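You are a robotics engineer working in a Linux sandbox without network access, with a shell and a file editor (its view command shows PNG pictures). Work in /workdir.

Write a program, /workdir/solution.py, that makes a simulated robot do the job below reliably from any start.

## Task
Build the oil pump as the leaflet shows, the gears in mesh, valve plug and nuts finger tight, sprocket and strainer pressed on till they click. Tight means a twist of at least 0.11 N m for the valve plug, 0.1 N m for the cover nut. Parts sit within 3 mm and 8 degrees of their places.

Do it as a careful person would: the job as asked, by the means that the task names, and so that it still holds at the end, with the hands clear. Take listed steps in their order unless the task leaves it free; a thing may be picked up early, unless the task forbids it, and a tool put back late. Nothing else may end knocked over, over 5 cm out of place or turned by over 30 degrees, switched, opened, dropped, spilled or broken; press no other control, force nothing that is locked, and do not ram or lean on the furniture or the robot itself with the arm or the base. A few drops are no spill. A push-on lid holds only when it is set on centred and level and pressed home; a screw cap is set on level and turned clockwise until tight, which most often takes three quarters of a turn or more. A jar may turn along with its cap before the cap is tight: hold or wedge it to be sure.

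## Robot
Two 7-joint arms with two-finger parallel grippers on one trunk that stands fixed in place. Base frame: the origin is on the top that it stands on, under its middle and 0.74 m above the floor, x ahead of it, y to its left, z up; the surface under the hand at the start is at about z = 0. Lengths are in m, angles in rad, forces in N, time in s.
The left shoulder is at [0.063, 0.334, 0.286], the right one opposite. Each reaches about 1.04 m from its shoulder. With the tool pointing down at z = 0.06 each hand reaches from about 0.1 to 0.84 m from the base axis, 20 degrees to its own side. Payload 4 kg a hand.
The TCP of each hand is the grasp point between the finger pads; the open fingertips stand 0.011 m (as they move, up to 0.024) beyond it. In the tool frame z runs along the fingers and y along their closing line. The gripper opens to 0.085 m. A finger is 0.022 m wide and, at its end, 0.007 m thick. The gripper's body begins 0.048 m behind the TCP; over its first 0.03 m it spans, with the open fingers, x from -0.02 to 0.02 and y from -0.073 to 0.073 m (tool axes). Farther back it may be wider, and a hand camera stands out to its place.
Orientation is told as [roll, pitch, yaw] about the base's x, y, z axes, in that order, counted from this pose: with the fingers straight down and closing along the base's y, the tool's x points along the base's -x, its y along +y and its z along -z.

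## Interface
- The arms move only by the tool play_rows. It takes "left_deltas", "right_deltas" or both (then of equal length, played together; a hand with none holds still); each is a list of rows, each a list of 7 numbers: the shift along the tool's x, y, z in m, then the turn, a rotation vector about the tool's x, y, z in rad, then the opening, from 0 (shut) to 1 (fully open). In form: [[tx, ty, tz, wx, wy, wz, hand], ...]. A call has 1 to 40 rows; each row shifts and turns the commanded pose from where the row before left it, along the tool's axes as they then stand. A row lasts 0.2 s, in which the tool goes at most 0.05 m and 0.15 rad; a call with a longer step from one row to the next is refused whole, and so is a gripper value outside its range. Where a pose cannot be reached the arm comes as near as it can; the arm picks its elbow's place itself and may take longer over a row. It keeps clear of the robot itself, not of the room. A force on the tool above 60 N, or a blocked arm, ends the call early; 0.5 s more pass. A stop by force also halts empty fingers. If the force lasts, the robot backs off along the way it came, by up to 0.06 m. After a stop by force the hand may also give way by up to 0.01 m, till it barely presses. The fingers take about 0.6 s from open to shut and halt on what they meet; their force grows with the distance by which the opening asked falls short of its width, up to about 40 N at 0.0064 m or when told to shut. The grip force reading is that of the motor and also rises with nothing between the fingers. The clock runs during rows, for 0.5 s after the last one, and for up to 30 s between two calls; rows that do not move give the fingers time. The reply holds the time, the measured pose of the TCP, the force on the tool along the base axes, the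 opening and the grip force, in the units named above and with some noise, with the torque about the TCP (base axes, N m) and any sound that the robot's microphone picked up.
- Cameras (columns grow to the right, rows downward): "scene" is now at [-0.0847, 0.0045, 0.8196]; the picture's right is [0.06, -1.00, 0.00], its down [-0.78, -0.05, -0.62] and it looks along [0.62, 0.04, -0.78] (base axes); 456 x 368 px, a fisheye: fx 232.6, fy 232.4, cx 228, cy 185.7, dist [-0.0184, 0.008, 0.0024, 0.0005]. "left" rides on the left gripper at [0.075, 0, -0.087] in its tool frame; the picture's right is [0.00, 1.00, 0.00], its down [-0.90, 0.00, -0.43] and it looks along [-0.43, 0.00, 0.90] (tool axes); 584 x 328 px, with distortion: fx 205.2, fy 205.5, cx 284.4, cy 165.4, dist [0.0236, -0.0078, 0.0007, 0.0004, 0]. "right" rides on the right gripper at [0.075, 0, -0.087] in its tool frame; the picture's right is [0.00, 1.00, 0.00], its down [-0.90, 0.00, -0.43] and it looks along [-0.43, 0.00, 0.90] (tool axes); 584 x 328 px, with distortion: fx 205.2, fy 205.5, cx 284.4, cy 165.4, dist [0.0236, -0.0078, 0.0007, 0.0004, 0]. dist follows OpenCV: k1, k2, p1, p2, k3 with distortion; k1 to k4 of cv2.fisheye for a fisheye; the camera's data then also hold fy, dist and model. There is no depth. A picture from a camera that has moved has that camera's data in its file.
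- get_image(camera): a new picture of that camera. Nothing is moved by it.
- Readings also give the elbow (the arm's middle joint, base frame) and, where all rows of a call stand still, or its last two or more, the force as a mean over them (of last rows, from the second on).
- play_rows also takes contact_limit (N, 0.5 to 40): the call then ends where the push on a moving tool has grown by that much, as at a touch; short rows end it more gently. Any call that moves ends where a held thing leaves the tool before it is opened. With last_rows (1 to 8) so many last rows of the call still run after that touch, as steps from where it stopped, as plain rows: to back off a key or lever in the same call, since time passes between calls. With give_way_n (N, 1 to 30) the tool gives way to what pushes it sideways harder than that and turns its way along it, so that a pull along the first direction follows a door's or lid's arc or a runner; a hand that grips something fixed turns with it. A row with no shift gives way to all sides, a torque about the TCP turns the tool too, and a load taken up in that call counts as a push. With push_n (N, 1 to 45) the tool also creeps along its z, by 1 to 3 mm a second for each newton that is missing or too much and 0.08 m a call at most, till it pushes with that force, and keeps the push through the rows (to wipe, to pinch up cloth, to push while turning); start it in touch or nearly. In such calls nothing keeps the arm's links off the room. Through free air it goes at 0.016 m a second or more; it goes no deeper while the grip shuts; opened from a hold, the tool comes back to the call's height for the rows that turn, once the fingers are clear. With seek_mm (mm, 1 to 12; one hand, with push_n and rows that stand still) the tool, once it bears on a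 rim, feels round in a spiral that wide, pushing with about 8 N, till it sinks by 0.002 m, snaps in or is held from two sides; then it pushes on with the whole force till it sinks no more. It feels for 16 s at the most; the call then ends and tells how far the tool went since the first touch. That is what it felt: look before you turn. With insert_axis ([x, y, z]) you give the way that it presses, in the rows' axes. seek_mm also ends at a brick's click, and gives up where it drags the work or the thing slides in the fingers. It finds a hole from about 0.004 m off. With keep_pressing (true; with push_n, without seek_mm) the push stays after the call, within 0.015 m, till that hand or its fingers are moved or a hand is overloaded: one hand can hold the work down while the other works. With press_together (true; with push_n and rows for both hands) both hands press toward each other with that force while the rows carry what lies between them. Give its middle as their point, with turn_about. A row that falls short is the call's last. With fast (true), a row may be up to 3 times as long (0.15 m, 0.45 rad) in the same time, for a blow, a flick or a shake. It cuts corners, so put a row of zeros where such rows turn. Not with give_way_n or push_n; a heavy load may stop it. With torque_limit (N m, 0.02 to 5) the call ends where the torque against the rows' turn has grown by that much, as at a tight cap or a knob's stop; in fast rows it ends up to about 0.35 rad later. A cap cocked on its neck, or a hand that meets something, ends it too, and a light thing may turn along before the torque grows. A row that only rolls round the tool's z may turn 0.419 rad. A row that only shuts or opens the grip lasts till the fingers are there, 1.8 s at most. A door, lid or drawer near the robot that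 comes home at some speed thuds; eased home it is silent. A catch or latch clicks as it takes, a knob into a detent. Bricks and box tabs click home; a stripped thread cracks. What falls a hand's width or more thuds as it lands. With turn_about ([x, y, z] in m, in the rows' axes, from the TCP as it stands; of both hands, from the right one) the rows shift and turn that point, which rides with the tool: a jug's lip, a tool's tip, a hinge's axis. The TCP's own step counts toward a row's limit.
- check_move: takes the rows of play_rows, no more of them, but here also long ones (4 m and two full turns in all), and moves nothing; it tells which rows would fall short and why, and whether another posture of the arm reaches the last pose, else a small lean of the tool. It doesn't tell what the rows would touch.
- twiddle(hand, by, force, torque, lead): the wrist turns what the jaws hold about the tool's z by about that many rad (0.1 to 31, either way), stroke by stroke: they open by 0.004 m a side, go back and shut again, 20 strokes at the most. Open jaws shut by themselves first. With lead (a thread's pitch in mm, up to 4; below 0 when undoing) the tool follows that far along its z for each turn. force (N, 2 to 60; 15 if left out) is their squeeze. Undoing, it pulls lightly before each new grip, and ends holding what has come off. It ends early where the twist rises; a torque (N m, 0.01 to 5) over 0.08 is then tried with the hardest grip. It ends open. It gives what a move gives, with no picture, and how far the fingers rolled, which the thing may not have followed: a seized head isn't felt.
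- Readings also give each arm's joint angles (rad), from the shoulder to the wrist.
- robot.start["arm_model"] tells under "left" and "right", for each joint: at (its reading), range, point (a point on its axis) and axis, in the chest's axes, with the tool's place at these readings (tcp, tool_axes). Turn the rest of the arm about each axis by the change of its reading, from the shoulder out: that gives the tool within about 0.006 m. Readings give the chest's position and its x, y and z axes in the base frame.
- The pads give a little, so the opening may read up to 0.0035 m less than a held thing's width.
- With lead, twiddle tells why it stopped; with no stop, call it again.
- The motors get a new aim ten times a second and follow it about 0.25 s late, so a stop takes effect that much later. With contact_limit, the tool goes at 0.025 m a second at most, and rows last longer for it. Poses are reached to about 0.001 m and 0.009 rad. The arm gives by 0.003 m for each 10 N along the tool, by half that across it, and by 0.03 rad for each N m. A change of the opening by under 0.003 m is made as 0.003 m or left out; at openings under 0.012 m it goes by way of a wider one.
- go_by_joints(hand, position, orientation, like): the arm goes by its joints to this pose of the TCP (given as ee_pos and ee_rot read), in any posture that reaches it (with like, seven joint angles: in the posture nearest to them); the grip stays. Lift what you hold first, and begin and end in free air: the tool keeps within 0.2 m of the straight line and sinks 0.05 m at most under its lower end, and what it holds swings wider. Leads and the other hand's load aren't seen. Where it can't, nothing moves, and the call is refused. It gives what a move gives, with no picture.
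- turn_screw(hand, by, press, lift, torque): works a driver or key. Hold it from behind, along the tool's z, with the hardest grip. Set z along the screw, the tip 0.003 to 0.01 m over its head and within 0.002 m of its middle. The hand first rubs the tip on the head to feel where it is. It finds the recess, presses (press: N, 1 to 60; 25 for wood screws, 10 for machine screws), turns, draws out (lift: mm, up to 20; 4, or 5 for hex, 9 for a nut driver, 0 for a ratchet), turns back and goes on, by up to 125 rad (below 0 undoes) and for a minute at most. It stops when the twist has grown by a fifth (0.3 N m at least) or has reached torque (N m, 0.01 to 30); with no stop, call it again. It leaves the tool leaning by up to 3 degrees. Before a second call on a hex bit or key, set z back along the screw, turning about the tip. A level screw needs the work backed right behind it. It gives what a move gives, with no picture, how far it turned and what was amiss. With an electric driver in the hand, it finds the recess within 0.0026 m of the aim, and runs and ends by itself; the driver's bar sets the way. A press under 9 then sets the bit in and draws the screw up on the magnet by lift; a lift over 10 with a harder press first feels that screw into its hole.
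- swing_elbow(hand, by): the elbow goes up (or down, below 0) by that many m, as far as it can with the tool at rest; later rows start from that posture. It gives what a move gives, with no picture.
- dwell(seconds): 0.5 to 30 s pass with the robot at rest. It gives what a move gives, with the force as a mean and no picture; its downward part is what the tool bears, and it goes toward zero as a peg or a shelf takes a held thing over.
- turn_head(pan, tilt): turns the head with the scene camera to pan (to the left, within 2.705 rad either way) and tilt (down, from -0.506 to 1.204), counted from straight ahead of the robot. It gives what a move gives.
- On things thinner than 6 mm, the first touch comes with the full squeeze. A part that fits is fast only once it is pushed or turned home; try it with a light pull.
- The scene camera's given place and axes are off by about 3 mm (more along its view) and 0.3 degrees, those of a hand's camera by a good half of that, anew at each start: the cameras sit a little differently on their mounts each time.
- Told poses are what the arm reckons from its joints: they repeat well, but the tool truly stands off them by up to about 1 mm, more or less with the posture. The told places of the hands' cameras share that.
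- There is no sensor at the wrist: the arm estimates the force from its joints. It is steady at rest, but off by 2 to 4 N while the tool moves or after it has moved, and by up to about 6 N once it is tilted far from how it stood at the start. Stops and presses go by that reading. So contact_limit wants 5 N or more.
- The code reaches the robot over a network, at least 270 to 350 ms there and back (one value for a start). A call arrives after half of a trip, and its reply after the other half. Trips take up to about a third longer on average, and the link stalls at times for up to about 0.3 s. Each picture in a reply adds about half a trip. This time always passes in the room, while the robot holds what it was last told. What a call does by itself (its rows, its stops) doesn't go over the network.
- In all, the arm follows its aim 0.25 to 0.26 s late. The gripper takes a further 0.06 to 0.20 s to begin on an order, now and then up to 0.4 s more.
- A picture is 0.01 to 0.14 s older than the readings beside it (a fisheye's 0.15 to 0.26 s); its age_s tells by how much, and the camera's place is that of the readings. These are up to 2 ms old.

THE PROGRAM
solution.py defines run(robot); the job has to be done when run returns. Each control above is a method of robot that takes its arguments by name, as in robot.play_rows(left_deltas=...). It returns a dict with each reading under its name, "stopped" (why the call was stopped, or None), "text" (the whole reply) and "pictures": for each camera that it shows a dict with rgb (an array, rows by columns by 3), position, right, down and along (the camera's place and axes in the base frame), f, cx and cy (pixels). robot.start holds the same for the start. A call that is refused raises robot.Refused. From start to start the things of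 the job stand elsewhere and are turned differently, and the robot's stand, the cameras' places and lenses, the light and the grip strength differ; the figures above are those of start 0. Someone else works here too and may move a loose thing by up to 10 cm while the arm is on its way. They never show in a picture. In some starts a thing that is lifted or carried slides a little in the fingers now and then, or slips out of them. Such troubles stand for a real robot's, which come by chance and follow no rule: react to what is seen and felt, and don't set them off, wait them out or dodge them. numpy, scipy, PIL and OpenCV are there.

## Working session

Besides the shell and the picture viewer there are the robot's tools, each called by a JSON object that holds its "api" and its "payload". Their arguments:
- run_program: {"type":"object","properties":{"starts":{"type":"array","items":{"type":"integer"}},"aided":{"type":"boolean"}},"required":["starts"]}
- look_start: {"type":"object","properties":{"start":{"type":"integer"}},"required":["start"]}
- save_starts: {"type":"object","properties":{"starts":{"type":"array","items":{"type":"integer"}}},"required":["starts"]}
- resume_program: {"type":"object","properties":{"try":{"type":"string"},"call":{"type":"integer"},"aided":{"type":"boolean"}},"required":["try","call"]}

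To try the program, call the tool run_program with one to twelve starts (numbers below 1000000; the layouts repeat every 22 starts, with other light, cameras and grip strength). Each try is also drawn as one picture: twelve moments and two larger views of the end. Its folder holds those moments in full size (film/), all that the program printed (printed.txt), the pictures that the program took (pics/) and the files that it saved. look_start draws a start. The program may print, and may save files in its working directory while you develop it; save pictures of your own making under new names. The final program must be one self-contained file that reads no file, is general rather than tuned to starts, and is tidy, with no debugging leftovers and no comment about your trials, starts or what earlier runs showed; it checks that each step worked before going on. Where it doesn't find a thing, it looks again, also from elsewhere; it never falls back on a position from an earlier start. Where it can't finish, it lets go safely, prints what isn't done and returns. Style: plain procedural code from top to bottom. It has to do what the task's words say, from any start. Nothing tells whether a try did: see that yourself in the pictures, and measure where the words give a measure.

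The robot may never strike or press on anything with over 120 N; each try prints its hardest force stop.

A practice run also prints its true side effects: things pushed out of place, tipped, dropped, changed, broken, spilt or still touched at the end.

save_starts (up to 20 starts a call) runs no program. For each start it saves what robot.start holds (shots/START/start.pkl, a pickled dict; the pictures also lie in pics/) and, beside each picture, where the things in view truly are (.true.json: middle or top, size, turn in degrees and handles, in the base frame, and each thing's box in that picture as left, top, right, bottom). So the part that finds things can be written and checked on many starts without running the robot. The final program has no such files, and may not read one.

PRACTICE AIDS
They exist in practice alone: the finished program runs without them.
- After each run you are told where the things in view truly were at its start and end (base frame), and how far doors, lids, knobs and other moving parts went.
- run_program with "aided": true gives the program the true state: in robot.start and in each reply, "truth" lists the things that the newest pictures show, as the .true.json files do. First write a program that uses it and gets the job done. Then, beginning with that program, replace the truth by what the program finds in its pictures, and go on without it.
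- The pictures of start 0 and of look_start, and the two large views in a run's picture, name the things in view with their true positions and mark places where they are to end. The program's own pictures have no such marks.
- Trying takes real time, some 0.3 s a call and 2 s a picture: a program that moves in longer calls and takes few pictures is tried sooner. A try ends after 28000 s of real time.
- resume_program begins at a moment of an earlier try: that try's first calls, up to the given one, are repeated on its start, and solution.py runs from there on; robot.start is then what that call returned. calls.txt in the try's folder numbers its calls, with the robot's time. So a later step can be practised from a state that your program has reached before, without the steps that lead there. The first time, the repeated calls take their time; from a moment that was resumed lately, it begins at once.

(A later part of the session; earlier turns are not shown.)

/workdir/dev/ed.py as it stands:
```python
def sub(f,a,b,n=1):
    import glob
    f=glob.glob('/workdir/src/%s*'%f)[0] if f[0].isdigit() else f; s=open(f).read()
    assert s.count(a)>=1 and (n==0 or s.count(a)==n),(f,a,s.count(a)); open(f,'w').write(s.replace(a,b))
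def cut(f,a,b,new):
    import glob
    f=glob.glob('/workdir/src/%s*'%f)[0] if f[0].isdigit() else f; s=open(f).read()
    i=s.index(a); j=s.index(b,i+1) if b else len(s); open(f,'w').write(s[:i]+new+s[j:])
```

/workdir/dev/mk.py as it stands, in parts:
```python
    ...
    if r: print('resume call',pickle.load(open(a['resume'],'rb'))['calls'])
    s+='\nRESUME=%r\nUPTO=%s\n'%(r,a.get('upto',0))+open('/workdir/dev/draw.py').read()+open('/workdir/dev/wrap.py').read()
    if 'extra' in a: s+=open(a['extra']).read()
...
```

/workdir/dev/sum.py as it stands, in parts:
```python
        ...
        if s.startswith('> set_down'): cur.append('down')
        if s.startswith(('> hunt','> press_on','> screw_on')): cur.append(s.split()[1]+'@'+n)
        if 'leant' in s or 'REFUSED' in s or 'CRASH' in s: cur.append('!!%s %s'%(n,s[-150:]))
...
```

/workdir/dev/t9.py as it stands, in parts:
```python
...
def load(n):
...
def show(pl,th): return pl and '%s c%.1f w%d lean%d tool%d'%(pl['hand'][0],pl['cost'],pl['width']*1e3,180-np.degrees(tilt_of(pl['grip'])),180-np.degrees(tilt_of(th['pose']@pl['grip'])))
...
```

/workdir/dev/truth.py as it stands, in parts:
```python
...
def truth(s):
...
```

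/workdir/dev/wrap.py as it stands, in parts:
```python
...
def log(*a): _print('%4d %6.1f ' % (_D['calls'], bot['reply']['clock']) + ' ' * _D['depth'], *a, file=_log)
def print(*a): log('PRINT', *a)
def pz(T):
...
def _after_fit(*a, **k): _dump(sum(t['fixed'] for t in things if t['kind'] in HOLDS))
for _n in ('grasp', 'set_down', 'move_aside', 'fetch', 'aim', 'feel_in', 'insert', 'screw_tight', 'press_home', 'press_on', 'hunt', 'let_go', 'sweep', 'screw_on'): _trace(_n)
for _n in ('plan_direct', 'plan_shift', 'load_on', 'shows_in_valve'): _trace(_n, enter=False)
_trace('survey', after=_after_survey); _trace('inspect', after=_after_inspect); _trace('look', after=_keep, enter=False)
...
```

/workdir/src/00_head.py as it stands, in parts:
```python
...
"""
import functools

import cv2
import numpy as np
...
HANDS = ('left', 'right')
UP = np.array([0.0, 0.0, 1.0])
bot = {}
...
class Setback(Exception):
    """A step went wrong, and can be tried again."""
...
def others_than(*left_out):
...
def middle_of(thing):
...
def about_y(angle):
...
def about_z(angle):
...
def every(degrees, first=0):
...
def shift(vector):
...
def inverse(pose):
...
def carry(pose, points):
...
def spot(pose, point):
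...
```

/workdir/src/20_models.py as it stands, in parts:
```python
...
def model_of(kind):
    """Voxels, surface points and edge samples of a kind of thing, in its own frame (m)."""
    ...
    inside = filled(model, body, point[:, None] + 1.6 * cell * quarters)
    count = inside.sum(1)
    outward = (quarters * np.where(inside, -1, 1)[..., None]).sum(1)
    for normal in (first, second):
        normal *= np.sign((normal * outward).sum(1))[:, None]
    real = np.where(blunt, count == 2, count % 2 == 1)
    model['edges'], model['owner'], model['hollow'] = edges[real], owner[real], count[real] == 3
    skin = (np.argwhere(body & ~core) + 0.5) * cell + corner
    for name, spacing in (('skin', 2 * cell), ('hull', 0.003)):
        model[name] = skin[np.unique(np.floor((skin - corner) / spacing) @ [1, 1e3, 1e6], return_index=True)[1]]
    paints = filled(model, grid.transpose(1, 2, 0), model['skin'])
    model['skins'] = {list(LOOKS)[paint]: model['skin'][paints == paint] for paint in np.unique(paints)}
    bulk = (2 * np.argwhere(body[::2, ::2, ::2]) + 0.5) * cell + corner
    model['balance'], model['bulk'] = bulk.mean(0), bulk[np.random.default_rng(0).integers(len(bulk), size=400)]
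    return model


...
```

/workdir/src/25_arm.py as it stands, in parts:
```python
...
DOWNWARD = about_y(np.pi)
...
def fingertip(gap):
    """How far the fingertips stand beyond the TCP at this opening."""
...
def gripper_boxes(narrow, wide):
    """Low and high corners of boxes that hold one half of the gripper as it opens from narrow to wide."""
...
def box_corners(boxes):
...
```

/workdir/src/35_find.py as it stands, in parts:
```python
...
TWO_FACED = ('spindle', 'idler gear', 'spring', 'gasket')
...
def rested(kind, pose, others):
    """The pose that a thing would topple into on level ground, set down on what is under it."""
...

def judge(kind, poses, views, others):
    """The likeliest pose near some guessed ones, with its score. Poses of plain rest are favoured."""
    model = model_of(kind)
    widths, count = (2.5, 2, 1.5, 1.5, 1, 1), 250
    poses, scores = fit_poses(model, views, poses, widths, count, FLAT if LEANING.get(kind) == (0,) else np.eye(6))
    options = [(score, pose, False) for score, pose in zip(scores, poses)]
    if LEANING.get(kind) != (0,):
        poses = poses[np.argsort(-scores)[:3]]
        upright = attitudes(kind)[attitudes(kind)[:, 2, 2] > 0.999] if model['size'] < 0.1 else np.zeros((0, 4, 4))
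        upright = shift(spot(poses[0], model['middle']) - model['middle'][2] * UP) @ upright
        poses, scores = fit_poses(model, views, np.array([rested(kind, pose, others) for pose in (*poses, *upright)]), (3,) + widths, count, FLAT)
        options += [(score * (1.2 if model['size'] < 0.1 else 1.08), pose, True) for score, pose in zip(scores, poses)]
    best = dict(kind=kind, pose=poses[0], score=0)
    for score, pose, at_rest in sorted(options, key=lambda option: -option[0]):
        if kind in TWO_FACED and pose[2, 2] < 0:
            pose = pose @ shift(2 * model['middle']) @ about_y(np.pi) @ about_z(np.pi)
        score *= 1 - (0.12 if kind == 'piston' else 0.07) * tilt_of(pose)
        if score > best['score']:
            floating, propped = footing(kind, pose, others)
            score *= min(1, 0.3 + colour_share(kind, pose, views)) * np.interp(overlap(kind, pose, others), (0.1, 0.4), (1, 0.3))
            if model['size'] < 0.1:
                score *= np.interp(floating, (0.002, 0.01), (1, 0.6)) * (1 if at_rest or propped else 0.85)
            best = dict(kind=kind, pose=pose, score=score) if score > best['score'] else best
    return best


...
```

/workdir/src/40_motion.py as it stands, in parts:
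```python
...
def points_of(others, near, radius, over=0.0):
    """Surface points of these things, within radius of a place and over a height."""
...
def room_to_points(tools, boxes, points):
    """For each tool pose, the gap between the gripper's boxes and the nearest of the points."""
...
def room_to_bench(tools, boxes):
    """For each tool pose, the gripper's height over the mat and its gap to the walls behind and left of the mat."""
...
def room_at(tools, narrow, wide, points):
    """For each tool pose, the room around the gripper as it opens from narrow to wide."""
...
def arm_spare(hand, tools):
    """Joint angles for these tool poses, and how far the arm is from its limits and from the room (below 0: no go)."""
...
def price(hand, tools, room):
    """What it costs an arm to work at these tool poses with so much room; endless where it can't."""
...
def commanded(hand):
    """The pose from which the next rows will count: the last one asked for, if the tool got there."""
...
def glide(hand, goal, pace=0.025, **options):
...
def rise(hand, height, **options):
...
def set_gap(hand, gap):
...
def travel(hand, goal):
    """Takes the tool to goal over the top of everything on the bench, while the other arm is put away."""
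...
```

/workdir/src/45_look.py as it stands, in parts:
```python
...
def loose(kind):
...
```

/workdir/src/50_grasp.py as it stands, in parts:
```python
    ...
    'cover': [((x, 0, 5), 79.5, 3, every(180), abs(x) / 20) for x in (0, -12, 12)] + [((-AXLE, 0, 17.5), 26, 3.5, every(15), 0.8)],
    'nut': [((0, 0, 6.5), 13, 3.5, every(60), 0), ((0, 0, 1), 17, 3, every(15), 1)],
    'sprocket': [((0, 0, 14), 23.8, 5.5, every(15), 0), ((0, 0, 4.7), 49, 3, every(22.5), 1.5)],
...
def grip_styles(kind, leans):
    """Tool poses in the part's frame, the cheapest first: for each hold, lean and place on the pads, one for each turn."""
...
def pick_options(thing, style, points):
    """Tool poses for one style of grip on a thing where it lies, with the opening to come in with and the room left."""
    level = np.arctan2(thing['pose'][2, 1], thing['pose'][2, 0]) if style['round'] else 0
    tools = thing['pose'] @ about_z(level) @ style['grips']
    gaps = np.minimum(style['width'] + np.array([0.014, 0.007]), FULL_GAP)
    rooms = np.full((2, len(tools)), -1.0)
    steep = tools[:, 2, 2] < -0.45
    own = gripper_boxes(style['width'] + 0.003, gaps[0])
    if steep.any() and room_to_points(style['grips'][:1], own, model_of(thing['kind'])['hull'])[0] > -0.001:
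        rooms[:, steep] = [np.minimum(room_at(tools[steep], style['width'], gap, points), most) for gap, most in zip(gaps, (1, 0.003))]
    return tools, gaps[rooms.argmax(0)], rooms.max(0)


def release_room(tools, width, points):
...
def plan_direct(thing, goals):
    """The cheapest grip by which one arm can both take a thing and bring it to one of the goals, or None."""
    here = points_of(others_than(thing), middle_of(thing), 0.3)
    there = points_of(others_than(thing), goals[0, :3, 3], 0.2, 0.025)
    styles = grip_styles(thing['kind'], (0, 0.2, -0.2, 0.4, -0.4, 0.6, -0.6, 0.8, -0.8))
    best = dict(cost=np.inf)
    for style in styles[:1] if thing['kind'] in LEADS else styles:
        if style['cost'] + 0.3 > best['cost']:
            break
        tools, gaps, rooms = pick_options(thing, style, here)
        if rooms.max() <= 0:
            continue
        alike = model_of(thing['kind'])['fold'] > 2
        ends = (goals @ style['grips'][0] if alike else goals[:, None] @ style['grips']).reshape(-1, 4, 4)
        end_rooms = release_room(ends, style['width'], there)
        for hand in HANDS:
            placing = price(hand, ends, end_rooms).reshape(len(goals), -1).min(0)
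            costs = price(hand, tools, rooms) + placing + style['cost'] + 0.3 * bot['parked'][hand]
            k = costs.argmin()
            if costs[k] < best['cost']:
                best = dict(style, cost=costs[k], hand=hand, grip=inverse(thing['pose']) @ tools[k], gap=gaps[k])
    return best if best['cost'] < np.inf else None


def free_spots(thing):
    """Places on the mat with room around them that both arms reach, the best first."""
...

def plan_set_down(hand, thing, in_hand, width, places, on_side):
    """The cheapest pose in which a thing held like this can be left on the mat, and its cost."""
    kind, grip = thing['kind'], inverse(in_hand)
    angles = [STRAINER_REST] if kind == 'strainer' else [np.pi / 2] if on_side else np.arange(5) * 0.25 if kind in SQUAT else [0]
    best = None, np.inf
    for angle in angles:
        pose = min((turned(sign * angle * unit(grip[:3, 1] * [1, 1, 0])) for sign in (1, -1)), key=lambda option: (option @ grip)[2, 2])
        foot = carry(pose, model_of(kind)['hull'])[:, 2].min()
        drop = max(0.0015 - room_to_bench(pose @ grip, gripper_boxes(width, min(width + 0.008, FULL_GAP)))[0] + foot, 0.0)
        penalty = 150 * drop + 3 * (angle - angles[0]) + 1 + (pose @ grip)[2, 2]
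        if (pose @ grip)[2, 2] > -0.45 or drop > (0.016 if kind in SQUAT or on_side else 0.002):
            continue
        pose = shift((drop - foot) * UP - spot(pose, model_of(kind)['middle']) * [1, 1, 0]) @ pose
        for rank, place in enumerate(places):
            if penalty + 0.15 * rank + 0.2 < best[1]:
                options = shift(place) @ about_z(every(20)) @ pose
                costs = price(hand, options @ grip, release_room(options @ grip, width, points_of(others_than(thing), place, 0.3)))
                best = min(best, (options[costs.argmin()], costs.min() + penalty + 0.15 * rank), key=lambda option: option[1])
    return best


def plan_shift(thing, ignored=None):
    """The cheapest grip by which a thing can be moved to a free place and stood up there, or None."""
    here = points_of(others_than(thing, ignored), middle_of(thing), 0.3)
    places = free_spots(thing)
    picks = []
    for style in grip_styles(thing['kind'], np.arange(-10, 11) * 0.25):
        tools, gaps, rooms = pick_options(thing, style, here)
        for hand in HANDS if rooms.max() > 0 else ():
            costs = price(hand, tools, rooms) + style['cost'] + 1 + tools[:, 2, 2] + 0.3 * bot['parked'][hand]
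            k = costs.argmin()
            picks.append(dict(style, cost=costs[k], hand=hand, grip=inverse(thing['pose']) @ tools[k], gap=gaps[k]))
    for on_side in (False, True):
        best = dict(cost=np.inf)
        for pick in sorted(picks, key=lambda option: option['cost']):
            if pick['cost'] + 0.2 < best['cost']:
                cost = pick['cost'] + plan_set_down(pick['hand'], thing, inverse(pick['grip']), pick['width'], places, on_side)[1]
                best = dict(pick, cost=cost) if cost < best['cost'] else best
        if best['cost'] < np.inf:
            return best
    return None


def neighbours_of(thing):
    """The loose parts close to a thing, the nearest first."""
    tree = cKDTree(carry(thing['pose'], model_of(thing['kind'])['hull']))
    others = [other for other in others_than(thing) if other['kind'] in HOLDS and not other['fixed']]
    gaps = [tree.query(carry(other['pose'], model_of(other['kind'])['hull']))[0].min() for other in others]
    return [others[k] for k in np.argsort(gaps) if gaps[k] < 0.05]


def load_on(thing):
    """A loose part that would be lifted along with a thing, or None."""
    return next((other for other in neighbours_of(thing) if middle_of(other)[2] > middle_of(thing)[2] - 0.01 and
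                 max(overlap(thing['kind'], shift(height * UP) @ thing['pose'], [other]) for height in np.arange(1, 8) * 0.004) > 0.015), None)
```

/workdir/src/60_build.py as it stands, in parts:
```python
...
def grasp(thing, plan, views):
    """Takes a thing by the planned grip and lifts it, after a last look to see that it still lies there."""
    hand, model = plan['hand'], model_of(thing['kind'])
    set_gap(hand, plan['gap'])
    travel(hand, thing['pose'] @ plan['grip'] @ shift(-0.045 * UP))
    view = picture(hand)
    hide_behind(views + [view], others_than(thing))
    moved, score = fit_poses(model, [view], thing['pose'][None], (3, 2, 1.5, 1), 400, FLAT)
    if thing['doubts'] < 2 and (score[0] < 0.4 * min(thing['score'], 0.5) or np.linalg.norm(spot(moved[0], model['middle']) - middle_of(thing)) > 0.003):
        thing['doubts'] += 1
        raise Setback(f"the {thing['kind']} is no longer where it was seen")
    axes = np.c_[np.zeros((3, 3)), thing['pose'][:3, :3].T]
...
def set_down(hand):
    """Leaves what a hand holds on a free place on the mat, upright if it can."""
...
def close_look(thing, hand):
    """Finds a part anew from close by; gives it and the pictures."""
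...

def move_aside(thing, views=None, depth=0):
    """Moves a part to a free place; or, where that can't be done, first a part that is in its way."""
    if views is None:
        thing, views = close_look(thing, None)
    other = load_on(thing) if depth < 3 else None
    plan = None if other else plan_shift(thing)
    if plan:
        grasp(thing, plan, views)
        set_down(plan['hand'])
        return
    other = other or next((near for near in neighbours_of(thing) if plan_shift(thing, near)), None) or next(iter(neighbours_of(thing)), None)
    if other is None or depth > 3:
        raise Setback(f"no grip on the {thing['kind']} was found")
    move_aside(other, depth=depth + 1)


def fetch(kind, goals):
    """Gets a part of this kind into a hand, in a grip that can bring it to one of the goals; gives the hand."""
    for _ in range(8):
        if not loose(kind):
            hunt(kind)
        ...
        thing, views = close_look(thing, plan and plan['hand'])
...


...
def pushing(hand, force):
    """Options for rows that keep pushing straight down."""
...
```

View /workdir/dev/v.png

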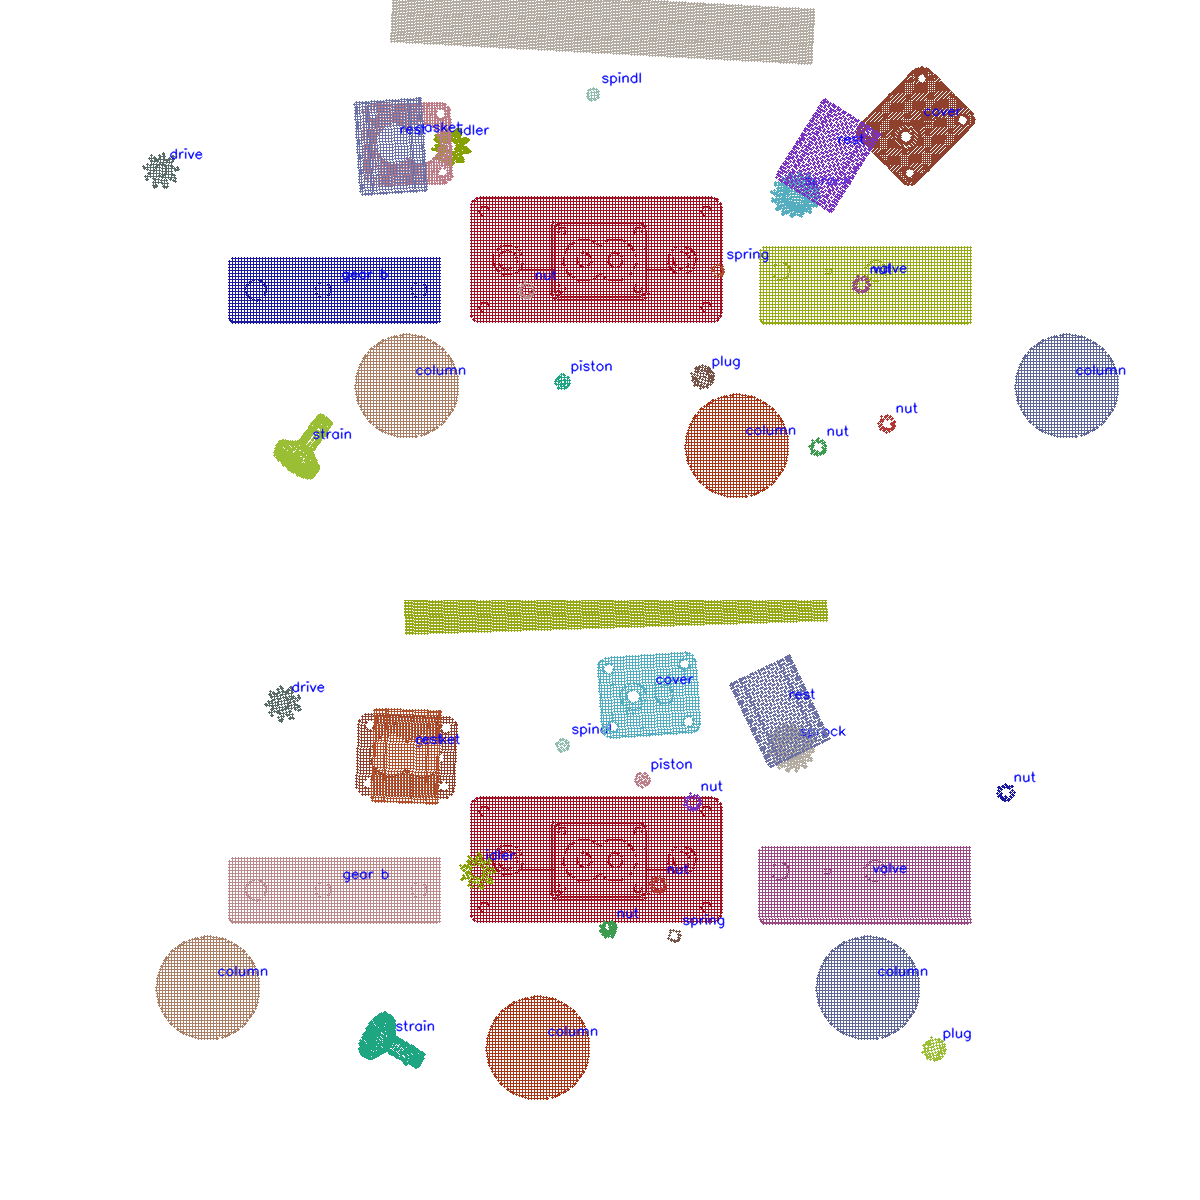

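```bash
cd /workdir && python3 - <<'E'
exec(open('/workdir/dev/ed.py').read())
sub('50',"((0, 0, 6.5), 13, 3.5, every(60), 0), ","((0, 0, 6.5), 13, 3.5, every(60), 0), ((0, 0, 7), 14, 3, every(15), 0.6), ")
sub('50',"np.array([0.014, 0.007])","np.array([0.014, 0.007, 0.0045])")
sub('50',"np.full((2, len(tools)), -1.0)","np.full((3, len(tools)), -1.0)")
sub('50',"zip(gaps, (1, 0.003))","zip(gaps, (1, 0.003, 0.0012))")
E
cat > dev/t11.py <<'E'
__name__='x'; exec(open('/workdir/dev/t9.py').read())
from truth import truth
for n in range(22):
    T=truth(n); T=list(T.values()) if isinstance(T,dict) else T
    if n==0: print(T[0])
    break
p=load(2)
for t in loose('nut')[:1]: print(pz(inverse(p)@t['pose']),show(plan_shift(t),t))
p=load(15)
for t in loose('nut')[2:]: print(pz(inverse(p)@t['pose']),show(plan_shift(t),t))
t=loose('piston')[0]; t['pose']=rested('piston',shift(free_spots(t)[0]+0.007*UP)@about_y(np.pi/2),[]); here=points_of(others_than(t),middle_of(t),0.3)
for st in grip_styles('piston',[0.75,1.0]):
    tools,gaps,rooms=pick_options(t,st,here); k=rooms.argmax()
    if rooms.max()>-0.01:
        g=inverse(t['pose'])@tools[k]
        print(pz(g),'%.1f'%(rooms[k]*1e3),[price(h,tools,rooms).min().round(1) for h in HANDS],plan_set_down('left',t,inverse(g),st['width'],free_spots(t),False)[1])
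E
python3 dev/t11.py
```

```text
{'name': 'idler spindle', 'centre': [0.46, -0.141, 0.023], 'size': [0.012, 0.012, 0.045], 'yaw': -27.0, 'tilt': 0, 'foot_top_z': [0.0, 0.045], 'box': [444, 140, 471, 155]}
(-74.0 -30.5 9.7 t0.0 y101.7) r c3.6 w14 lean14 tool14
(57.9 -24.5 9.4 t0.0 y85.7) None
(7.6 -66.6 3.6 t45.6 y118.1) l c5.2 w14 lean57 tool11
(-18.4 0.0 26.8 t122.7 y-180.0) -9.3 [np.float64(inf), np.float64(inf)] 1.1376878469079723
(-18.4 0.0 29.3 t122.7 y-180.0) -9.3 [np.float64(inf), np.float64(inf)] 1.1371805561012112
(-22.1 -5.9 20.8 t122.7 y-165.0) -7.6 [np.float64(inf), np.float64(inf)] inf
(-22.1 -5.9 23.3 t122.7 y-165.0) -7.6 [np.float64(inf), np.float64(inf)] inf
```

```bash
cd /workdir && cat > dev/t11.py <<'E'
__name__='x'; exec(open('/workdir/dev/t9.py').read())
p=load(15)
t=loose('piston')[0]; t['pose']=rested('piston',shift(free_spots(t)[0]+0.007*UP)@about_y(np.pi/2),[]); here=points_of(others_than(t),middle_of(t),0.3); print(pz(t['pose']))
for st in grip_styles('piston',[0.75,-0.75]):
    tools,gaps,rooms=pick_options(t,st,here); B=gripper_boxes(0.0138,0.02); H=room_to_bench(tools,B)[0]; k=H.argmax()
    g=inverse(t['pose'])@tools[k]
    print(pz(g),pz(tools[k]),'%.1f H %.1f'%(rooms[k]*1e3,H[k]*1e3),room_to_points(tools[k:k+1],B,here),np.round(carry(tools[k],box_corners(B).reshape(-1,3))[:,2].reshape(7,8).min(1)*1e3,1))
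E
python3 dev/t11.py
```

```text
(357.6 18.4 6.8 t90.0 y0.0)
(-14.2 0.0 30.3 t137.0 y-180.0) (387.9 18.4 21.1 t133.0 y-180.0) -52.3 H -3.9 [-0.027] [-3.9  1.6 21.8 26.3 39.2  5.2 46.9]
(-14.2 0.0 30.3 t137.0 y-0.0) (387.9 18.4 21.1 t133.0 y0.0) -52.3 H -3.9 [-0.027] [-3.9  1.6 21.8 26.3 39.2 35.2 46.9]
(-14.9 0.0 31.0 t137.0 y-180.0) (388.6 18.4 21.8 t133.0 y-180.0) -53.0 H -3.2 [-0.027] [-3.2  2.3 22.5 27.  39.8  5.9 47.6]
(-14.9 0.0 31.0 t137.0 y-0.0) (388.6 18.4 21.8 t133.0 y0.0) -53.0 H -3.2 [-0.027] [-3.2  2.3 22.5 27.  39.8 35.9 47.6]
(-14.9 0.0 33.5 t137.0 y-180.0) (391.1 18.4 21.8 t133.0 y-180.0) -55.5 H -3.2 [-0.0269] [-3.2  2.3 22.5 27.  39.8  5.9 47.6]
(-14.9 0.0 33.5 t137.0 y-0.0) (391.1 18.4 21.8 t133.0 y0.0) -55.5 H -3.2 [-0.0269] [-3.2  2.3 22.5 27.  39.8 35.9 47.6]
(-10.5 0.0 35.1 t137.0 y-180.0) (392.7 18.4 17.4 t133.0 y-180.0) -57.1 H -7.6 [-0.0268] [-7.6 -2.1 18.1 22.6 35.5  1.5 43.2]
(-19.3 0.0 26.9 t137.0 y-180.0) (384.5 18.4 26.2 t133.0 y-180.0) -49.0 H 1.1 [-0.027] [ 1.1  6.7 26.9 31.4 44.2 10.3 52. ]
(-19.3 0.0 26.9 t137.0 y-0.0) (384.5 18.4 26.2 t133.0 y0.0) -49.0 H 1.1 [-0.027] [ 1.1  6.7 26.9 31.4 44.2 40.3 52. ]
(-10.5 0.0 35.1 t137.0 y-0.0) (392.7 18.4 17.4 t133.0 y0.0) -57.1 H -7.6 [-0.0268] [-7.6 -2.1 18.1 22.6 35.5 31.5 43.2]
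(-9.8 0.0 36.5 t137.0 y-180.0) (394.1 18.4 16.6 t133.0 y-180.0) -58.5 H -8.4 [-0.0268] [-8.4 -2.8 17.4 21.8 34.7  0.8 42.5]
(-20.7 0.0 26.3 t137.0 y-180.0) (383.9 18.4 27.6 t133.0 y-180.0) -48.3 H 2.6 [-0.027] [ 2.6  8.1 28.3 32.8 45.7 11.7 53.4]
(-20.7 0.0 26.3 t137.0 y-0.0) (383.9 18.4 27.6 t133.0 y0.0) -48.3 H 2.6 [-0.027] [ 2.6  8.1 28.3 32.8 45.7 41.7 53.4]
(-9.8 0.0 36.5 t137.0 y-0.0) (394.1 18.4 16.6 t133.0 y0.0) -58.5 H -8.4 [-0.0268] [-8.4 -2.8 17.4 21.8 34.7 30.8 42.5]
(-10.5 0.0 37.6 t137.0 y-180.0) (395.2 18.4 17.4 t133.0 y-180.0) -59.6 H -7.6 [-0.0267] [-7.6 -2.1 18.1 22.6 35.5  1.5 43.2]
(-19.3 0.0 29.4 t137.0 y-180.0) (387.0 18.4 26.2 t133.0 y-180.0) -51.5 H 1.1 [-0.027] [ 1.1  6.7 26.9 31.4 44.2 10.3 52. ]
(-19.3 0.0 29.4 t137.0 y-0.0) (387.0 18.4 26.2 t133.0 y0.0) -51.5 H 1.1 [-0.027] [ 1.1  6.7 26.9 31.4 44.2 40.3 52. ]
(-10.5 0.0 37.6 t137.0 y-0.0) (395.2 18.4 17.4 t133.0 y0.0) -59.6 H -7.6 [-0.0267] [-7.6 -2.1 18.1 22.6 35.5 31.5 43.2]
(-9.8 0.0 39.0 t137.0 y-180.0) (396.6 18.4 16.6 t133.0 y-180.0) -61.0 H -8.4 [-0.0267] [-8.4 -2.8 17.4 21.8 34.7  0.8 42.5]
(-20.7 0.0 28.8 t137.0 y-180.0) (386.4 18.4 27.6 t133.0 y-180.0) -50.8 H 2.6 [-0.027] [ 2.6  8.1 28.3 32.8 45.7 11.7 53.4]
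(-20.7 0.0 28.8 t137.0 y-0.0) (386.4 18.4 27.6 t133.0 y0.0) -50.8 H 2.6 [-0.027] [ 2.6  8.1 28.3 32.8 45.7 41.7 53.4]
(-9.8 0.0 39.0 t137.0 y-0.0) (396.6 18.4 16.6 t133.0 y0.0) -61.0 H -8.4 [-0.0267] [-8.4 -2.8 17.4 21.8 34.7 30.8 42.5]
```

```bash
cd /workdir && python3 - <<'E'
exec(open('/workdir/dev/ed.py').read())
sub('35',"""            pose = pose @ shift(2 * model['middle']) @ about_y(np.pi) @ about_z(np.pi)
""","""            pose = other_way_up(kind, pose)
""")
sub('35',"def judge(",'''def other_way_up(kind, pose):
    return pose @ shift(2 * model_of(kind)['middle']) @ about_y(np.pi) @ about_z(np.pi)


def judge(''')
sub('50',"def plan_set_down(",'''def raising_price(thing, poses, points):
    """What it costs to reach the top end of a part that lies in these poses, as is needed to stand it up."""
    tops = spot(poses, model_of(thing['kind'])['height'] * UP) * [1, 1, 0] + 0.03 * UP
    tools = shift(tops) @ about_z(np.arctan2(poses[:, 1, 2], poses[:, 0, 2])) @ about_y(0.8) @ DOWNWARD
    room = room_at(tools, 0.01, 0.05, points)
    return np.minimum(np.min([price(hand, tools, room) for hand in HANDS], 0), 3)


def plan_set_down(''')
sub('50',"""                options = shift(place) @ about_z(every(20)) @ pose
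                costs = price(hand, options @ grip, release_room(options @ grip, width, points_of(others_than(thing), place, 0.3)))
""","""                options, points = shift(place) @ about_z(every(20)) @ pose, points_of(others_than(thing), place, 0.3)
                costs = price(hand, options @ grip, release_room(options @ grip, width, points))
                costs += 2 * raising_price(thing, options, points) if angle > 1.1 else 0
""")
cut('50',"def plan_shift(","def neighbours_of(",'''def plan_shift(thing, ignored=None):
    """The cheapest grip by which a thing can be moved to a free place and stood up there, or else laid down; or None."""
    here = points_of(others_than(thing, ignored), middle_of(thing), 0.3)
    places, poses, picks = free_spots(thing), [thing['pose']], []
    if thing['kind'] in TWO_FACED and abs(thing['pose'][2, 2]) < 0.5:
        poses.append(other_way_up(thing['kind'], thing['pose']))
    for pose, style in itertools.product(poses, grip_styles(thing['kind'], np.arange(-10, 11) * 0.25)):
        tools, gaps, rooms = pick_options(dict(thing, pose=pose), style, here)
        for hand in HANDS if rooms.max() > 0 else ():
            costs = price(hand, tools, rooms) + style['cost'] + 1 + tools[:, 2, 2] + 0.3 * bot['parked'][hand]
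            k = costs.argmin()
            picks.append(dict(style, cost=costs[k], hand=hand, pose=pose, grip=inverse(pose) @ tools[k], gap=gaps[k]))
    picks = sorted((pick for pick in picks if pick['cost'] < np.inf), key=lambda option: option['cost'])
    for on_side in (False, True):
        best, tried = dict(cost=np.inf), 0
        for pick in picks:
            if pick['cost'] + 0.2 < best['cost'] and tried < 8:
                cost = pick['cost'] + plan_set_down(pick['hand'], thing, inverse(pick['grip']), pick['width'], places, on_side)[1]
                best, tried = dict(pick, cost=cost) if cost < best['cost'] else best, tried + (cost < np.inf)
        if best['cost'] < np.inf:
            return best
    return None


def plan_drag(thing):
    """The hand, the tool pose with the shut fingertips on a thing's top, and the shift that draws it into the open; or None."""
    hull = carry(thing['pose'], model_of(thing['kind'])['hull'])
    top = np.r_[hull[hull[:, 2] > hull[:, 2].max() - 0.002, :2].mean(0), hull[:, 2].max()]
    points = points_of(others_than(thing), top, 0.3)
    tree = cKDTree(points[points[:, 2] > hull[:, 2].min() + 0.002])
    way = max(0.022 * about_z(every(15))[:, :3, 0], key=lambda way: sum(np.log(tree.query(hull + k * way)[0].min()) for k in (0.2, 0.4, 0.7, 1)))
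    touches = np.array([about_y(lean) @ DOWNWARD @ shift([x, y, -fingertip(0)]) for y in (0, 0.004, -0.004)
                        for lean, x in [(0, 0), (0, 0.007), (0, -0.007)] + [(s * a, s * 0.011) for a in (0.25, 0.5, 0.75) for s in (1, -1)]])
    tools = (shift(top) @ about_z(every(15))[:, None] @ touches).reshape(-1, 4, 4)
    room = np.min([room_at(shift(k * way) @ tools, 0, 0, points) for k in (0, 0.5, 1)], 0)
    costs = np.array([price(hand, tools, room) + 1 + tools[:, 2, 2] + 0.3 * bot['parked'][hand] for hand in HANDS])
    side, k = np.unravel_index(costs.argmin(), costs.shape)
    return (HANDS[side], tools[k], way) if costs.min() < np.inf else None


''')
sub('50',"hand=hand, grip=inverse(thing['pose']) @ tools[k], gap=gaps[k])\n    return","hand=hand, pose=thing['pose'], grip=inverse(thing['pose']) @ tools[k], gap=gaps[k])\n    return")
sub('00',"import functools\n","import functools\nimport itertools\n")
sub('60',"    hand, model = plan['hand'], model_of(thing['kind'])\n","    hand, model, thing['pose'] = plan['hand'], model_of(thing['kind']), plan['pose']\n")
cut('60',"def move_aside(","def fetch(",'''def drag(thing, hand, tool, way):
    set_gap(hand, 0)
    travel(hand, tool @ shift(-0.045 * UP))
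    glide(hand, shift(0.003 * UP) @ tool, contact_limit=7)
    rise(hand, -0.007, pace=0.002, contact_limit=5)
    glide(hand, shift(way) @ commanded(hand), pace=0.003, **pushing(hand, 6))
    glide(hand, commanded(hand) @ shift(-0.04 * UP))
    thing['pose'] = shift(way) @ thing['pose']


def move_aside(thing, views=None, depth=0):
    """Moves a part to a free place. Where no grip reaches it, moves a part that is in the way, or drags it into the open."""
    if views is None:
        thing, views = close_look(thing, None)
    other = load_on(thing) if depth < 3 else None
    plan = None if other else plan_shift(thing)
    if plan:
        grasp(thing, plan, views)
        return set_down(plan['hand'])
    other = other or next((near for near in neighbours_of(thing) if plan_shift(thing, near)), None)
    plan = None if other and depth < 3 else plan_drag(thing)
    if plan:
        return drag(thing, *plan)
    other = other or next(iter(neighbours_of(thing)), None)
    if other is None or depth > 3:
        raise Setback(f"no grip on the {thing['kind']} was found")
    return move_aside(other, depth=depth + 1)


''')
sub('/workdir/dev/wrap.py',"'sweep', 'screw_on')","'sweep', 'screw_on', 'drag')")
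sub('/workdir/dev/wrap.py',"('plan_direct', 'plan_shift',","('plan_direct', 'plan_drag', 'plan_shift',")
sub('/workdir/dev/sum.py',"'> screw_on')","'> screw_on','> drag')")
E
cat > dev/t11.py <<'E'
__name__='x'; exec(open('/workdir/dev/t9.py').read())
p=load(15)
for t in loose('nut')[2:]:
    t0=time.time(); h,tool,way=plan_drag(t); print(pz(inverse(p)@t['pose']),h,pz(inverse(p)@tool),way@p[:3,:3],time.time()-t0, carry(tool,box_corners(gripper_boxes(0,0))[0])[:,2].min())
for kind in ('piston','spindle','spring'):
  t=loose(kind)[0]; t['pose']=rested(kind,shift(free_spots(t)[0]+0.007*UP)@about_y(np.pi/2),[])
  for k in range(3):
    t0=time.time(); pl=plan_shift(t); print(kind,pz(t['pose']),show(pl,dict(t,pose=pl['pose'])),'%.1fs'%(time.time()-t0))
    q=next(q for q in (plan_set_down(pl['hand'],t,inverse(pl['grip']),pl['width'],free_spots(t),s)[0] for s in (False,True)) if q is not None); t['pose']=rested(kind,q,[])
    if q[2,2]>0.9: break
E
python3 dev/t11.py
```

```text
Traceback (most recent call last):
  File "/workdir/dev/t11.py", line 4, in <module>
    t0=time.time(); h,tool,way=plan_drag(t); print(pz(inverse(p)@t['pose']),h,pz(inverse(p)@tool),way@p[:3,:3],time.time()-t0, carry(tool,box_corners(gripper_boxes(0,0))[0])[:,2].min())
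                    ^^^^^^^^^^
TypeError: cannot unpack non-iterable NoneType object
```

```bash
cd /workdir && cat > dev/t12.py <<'E'
__name__='x'; exec(open('/workdir/dev/t9.py').read())
p=load(15); thing=loose('nut')[2]
hull = carry(thing['pose'], model_of(thing['kind'])['hull'])
top = np.r_[hull[hull[:, 2] > hull[:, 2].max() - 0.002, :2].mean(0), hull[:, 2].max()]
points = points_of(others_than(thing), top, 0.3)
tree = cKDTree(points[points[:, 2] > hull[:, 2].min() + 0.002])
way = max(0.022 * about_z(every(15))[:, :3, 0], key=lambda way: sum(np.log(tree.query(hull + k * way)[0].min()) for k in (0.2, 0.4, 0.7, 1)))
print(top,way)
for lean,x in [(0, 0), (0, 0.007), (0, -0.007)] + [(s * a, s * 0.011) for a in (0.25, 0.5, 0.75) for s in (1, -1)]:
  for y in (0,0.004,-0.004):
    tools=shift(top) @ about_z(every(15))@about_y(lean) @ DOWNWARD @ shift([x, y, -fingertip(0)])
    room=room_at(tools,0,0,points); k=room.argmax()
    print(lean,x,y,'%.1f'%(room[k]*1e3),pz(tools[k]),[arm_spare(h,tools[k])[1].round(2) for h in HANDS],'%.1f'%(1e3*(carry(tools[k],box_corners(gripper_boxes(0,0))[0])[:,2].min()-top[2])))
E
python3 dev/t12.py | sed 's/np.float64//g'
```

```text
[ 0.1644 -0.1189  0.0186] [-0.0156 -0.0156  0.    ]
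0 0 0 -2.7 (164.4 -118.9 43.3 t180.0 y-255.0) [(0.09), (-0.03)] 0.0
0 0 0.004 -1.8 (160.9 -120.9 43.3 t180.0 y-240.0) [(0.08), (-0.04)] 0.0
0 0 -0.004 -1.8 (160.9 -120.9 43.3 t180.0 y-60.0) [(0.08), (-0.04)] 0.0
0 0.007 0 -3.7 (167.9 -124.9 43.3 t180.0 y-240.0) [(0.1), (-0.04)] 0.0
0 0.007 0.004 -2.0 (166.5 -126.7 43.3 t180.0 y-225.0) [(0.09), (-0.04)] 0.0
0 0.007 -0.004 -5.4 (170.1 -124.6 43.3 t180.0 y-255.0) [(0.11), (-0.03)] 0.0
0 -0.007 0 -3.7 (167.9 -124.9 43.3 t180.0 y-60.0) [(0.1), (-0.04)] 0.0
0 -0.007 0.004 -5.4 (170.1 -124.6 43.3 t180.0 y-75.0) [(-0.12), (-0.03)] 0.0
0 -0.007 -0.004 -2.0 (166.5 -126.7 43.3 t180.0 y-45.0) [(0.09), (-0.04)] 0.0
0.25 0.011 0 -1.9 (165.6 -123.3 45.3 t165.7 y-255.0) [(0.08), (0.15)] 0.0
0.25 0.011 0.004 -1.0 (161.7 -124.3 45.3 t165.7 y-255.0) [(0.07), (0.14)] 0.0
0.25 0.011 -0.004 -3.7 (168.4 -123.4 45.3 t165.7 y90.0) [(0.17), (0.06)] 0.0
-0.25 -0.011 0 -1.9 (165.6 -123.3 45.3 t165.7 y-75.0) [(-0.06), (0.15)] -0.0
-0.25 -0.011 0.004 -3.7 (168.4 -123.4 45.3 t165.7 y-90.0) [(0.17), (0.18)] 0.0
-0.25 -0.011 -0.004 -1.0 (161.7 -124.3 45.3 t165.7 y-75.0) [(-0.04), (0.14)] -0.0
0.5 0.011 0 -3.8 (162.5 -120.0 45.6 t151.4 y-150.0) [(-0.35), (-0.38)] 0.0
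0.5 0.011 0.004 -3.3 (164.5 -123.4 45.6 t151.4 y-150.0) [(-0.35), (-0.4)] 0.0
0.5 0.011 -0.004 -5.2 (163.1 -123.2 45.6 t151.4 y-45.0) [(0.19), (-0.09)] -0.0
-0.5 -0.011 0 -3.8 (162.5 -120.0 45.6 t151.4 y30.0) [(-0.35), (-0.38)] -0.0
-0.5 -0.011 0.004 -5.2 (163.1 -123.2 45.6 t151.4 y-225.0) [(0.28), (-0.06)] -0.0
-0.5 -0.011 -0.004 -3.3 (164.5 -123.4 45.6 t151.4 y30.0) [(-0.35), (-0.4)] -0.0
0.75 0.011 0 -2.2 (156.8 -123.3 44.2 t137.0 y-150.0) [(-0.45), (-0.42)] 0.0
0.75 0.011 0.004 -0.3 (157.0 -125.0 44.2 t137.0 y-165.0) [(-0.52), (-0.22)] 0.0
0.75 0.011 -0.004 -4.7 (154.8 -119.8 44.2 t137.0 y-150.0) [(-0.46), (-0.4)] 0.0
-0.75 -0.011 0 -2.2 (156.8 -123.3 44.2 t137.0 y30.0) [(-0.45), (-0.42)] 0.0
-0.75 -0.011 0.004 -4.7 (154.8 -119.8 44.2 t137.0 y30.0) [(-0.46), (-0.4)] 0.0
-0.75 -0.011 -0.004 -0.3 (157.0 -125.0 44.2 t137.0 y15.0) [(-0.52), (-0.22)] 0.0
```

```bash
cd /workdir && python3 - <<'E'
exec(open('/workdir/dev/ed.py').read())
cut('50',"def plan_drag(","def neighbours_of(",'''def plan_drag(thing):
    """How a fingertip can be set on a thing's top, and the shift that draws it into the open; or None."""
    hull = carry(thing['pose'], model_of(thing['kind'])['hull'])
    top = np.r_[hull[hull[:, 2] > hull[:, 2].max() - 0.002, :2].mean(0), hull[:, 2].max()]
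    points = points_of(others_than(thing), top, 0.25, top[2] - 0.02)
    tree = cKDTree(points[points[:, 2] > hull[:, 2].min() + 0.002])
    way = max(0.022 * about_z(every(15))[:, :3, 0], key=lambda way: sum(np.log(tree.query(hull + k * way)[0].min()) for k in (0.2, 0.4, 0.7, 1)))
    touches = [(0, x) for x in (0, 0.005, -0.005, 0.009, -0.009)] + [(side * lean, side * 0.011) for lean in (0.25, 0.5) for side in (1, -1)]
    best = dict(cost=np.inf)
    for gap in (0, 0.025, 0.045, 0.07):
        tips = np.array([about_y(lean) @ DOWNWARD @ shift([x, side * (gap / 2 + y), -fingertip(gap)])
                         for lean, x in touches for side in (1, -1) for y in (0.001, 0.005)])
        tools = (shift(top) @ about_z(every(15))[:, None] @ tips).reshape(-1, 4, 4)
        room = np.ones(len(tools))
        for share in (0, 0.5, 1):
            room[room > 0] = np.minimum(room[room > 0], room_at(shift(share * way) @ tools[room > 0], gap, gap, points))
        for hand in HANDS:
            costs = price(hand, tools, room) + 1 + tools[:, 2, 2] + 0.3 * bot['parked'][hand]
            if costs.min() < best['cost']:
                best = dict(cost=costs.min(), hand=hand, tool=tools[costs.argmin()], gap=gap, way=way)
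    return best if best['cost'] < np.inf else None


''')
cut('60',"def drag(","def move_aside(",'''def drag(thing, plan):
    hand, tool = plan['hand'], plan['tool']
    set_gap(hand, plan['gap'])
    travel(hand, tool @ shift(-0.045 * UP))
    glide(hand, shift(0.003 * UP) @ tool, contact_limit=7)
    rise(hand, -0.006, pace=0.002, contact_limit=5)
    glide(hand, shift(plan['way']) @ commanded(hand), pace=0.003, **pushing(hand, 6))
    glide(hand, commanded(hand) @ shift(-0.04 * UP))
    thing['pose'] = shift(plan['way']) @ thing['pose']


''')
sub('60',"return drag(thing, *plan)","return drag(thing, plan)")
sub('/workdir/dev/t11.py',"h,tool,way=plan_drag(t);","pl=plan_drag(t); h,tool,way=(pl['hand'],pl['cost'],pl['gap']),pl['tool'],pl['way'];")
E
python3 dev/t11.py
```

```text
(57.9 -24.5 9.4 t0.0 y85.7) ('left', np.float64(0.7295806130009652), 0.07) (66.3 12.7 35.6 t180.0 y-180.1) [ 0.0155 -0.0156  0.    ] 1.7531275749206543 0.010493319372196809
(7.6 -66.6 3.6 t45.6 y118.1) ('left', np.float64(0.6945642587001486), 0) (13.6 -73.4 40.8 t165.7 y-90.1) [-0.    -0.022  0.   ] 2.1632206439971924 0.013685693701756329
piston (357.6 18.4 6.8 t90.0 y0.0) r c4.4 w13 lean85 tool4 0.7s
piston (359.8 -363.9 6.8 t90.0 y100.0) l c4.0 w13 lean42 tool47 0.4s
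spindle (327.6 8.4 5.8 t90.0 y0.0) r c4.7 w11 lean57 tool32 0.5s
spring (327.6 8.4 4.5 t90.0 y0.0) l c4.6 w12 lean85 tool4 0.5s
spring (325.5 20.2 4.6 t90.0 y-80.0) l c4.6 w12 lean85 tool4 0.5s
spring (325.5 20.2 4.6 t90.0 y-80.0) l c4.6 w12 lean85 tool4 0.5s
```

```bash
cd /workdir && python3 - <<'E'
exec(open('/workdir/dev/ed.py').read())
sub('20',"""    for name, spacing in (('skin', 2 * cell), ('hull', 0.003)):
        model[name] = skin[np.unique(np.floor((skin - corner) / spacing) @ [1, 1e3, 1e6], return_index=True)[1]]
""","""    outer_first = skin[np.argsort(-np.linalg.norm(skin - model['middle'], axis=1))]
    for name, points, spacing in (('skin', skin, 2 * cell), ('hull', outer_first, 0.003)):
        model[name] = points[np.unique(np.floor((points - corner) / spacing) @ [1, 1e3, 1e6], return_index=True)[1]]
""")
E
python3 dev/t11.py; python3 dev/mk.py
```

```text
(57.9 -24.5 9.4 t0.0 y85.7) ('left', np.float64(0.7659085761319677), 0.07) (66.4 11.5 35.6 t180.0 y-180.1) [ 0.0155 -0.0156  0.    ] 1.8841583728790283 0.010493319373449883
(7.6 -66.6 3.6 t45.6 y118.1) ('left', np.float64(0.6963880309261476), 0) (13.0 -73.0 42.0 t165.7 y-90.1) [-0.    -0.022  0.   ] 2.2065117359161377 0.014912169163854513
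piston (357.6 18.4 6.8 t90.0 y0.0) r c4.4 w13 lean85 tool4 0.8s
piston (359.8 -363.9 6.8 t90.0 y100.0) l c4.0 w13 lean42 tool47 0.4s
spindle (327.6 8.4 5.8 t90.0 y0.0) r c4.7 w11 lean57 tool32 0.5s
spring (327.6 8.4 6.0 t90.0 y0.0) l c3.7 w12 lean85 tool4 0.6s
spring (325.5 20.2 6.0 t90.0 y-80.0) r c3.9 w12 lean42 tool47 0.3s
```

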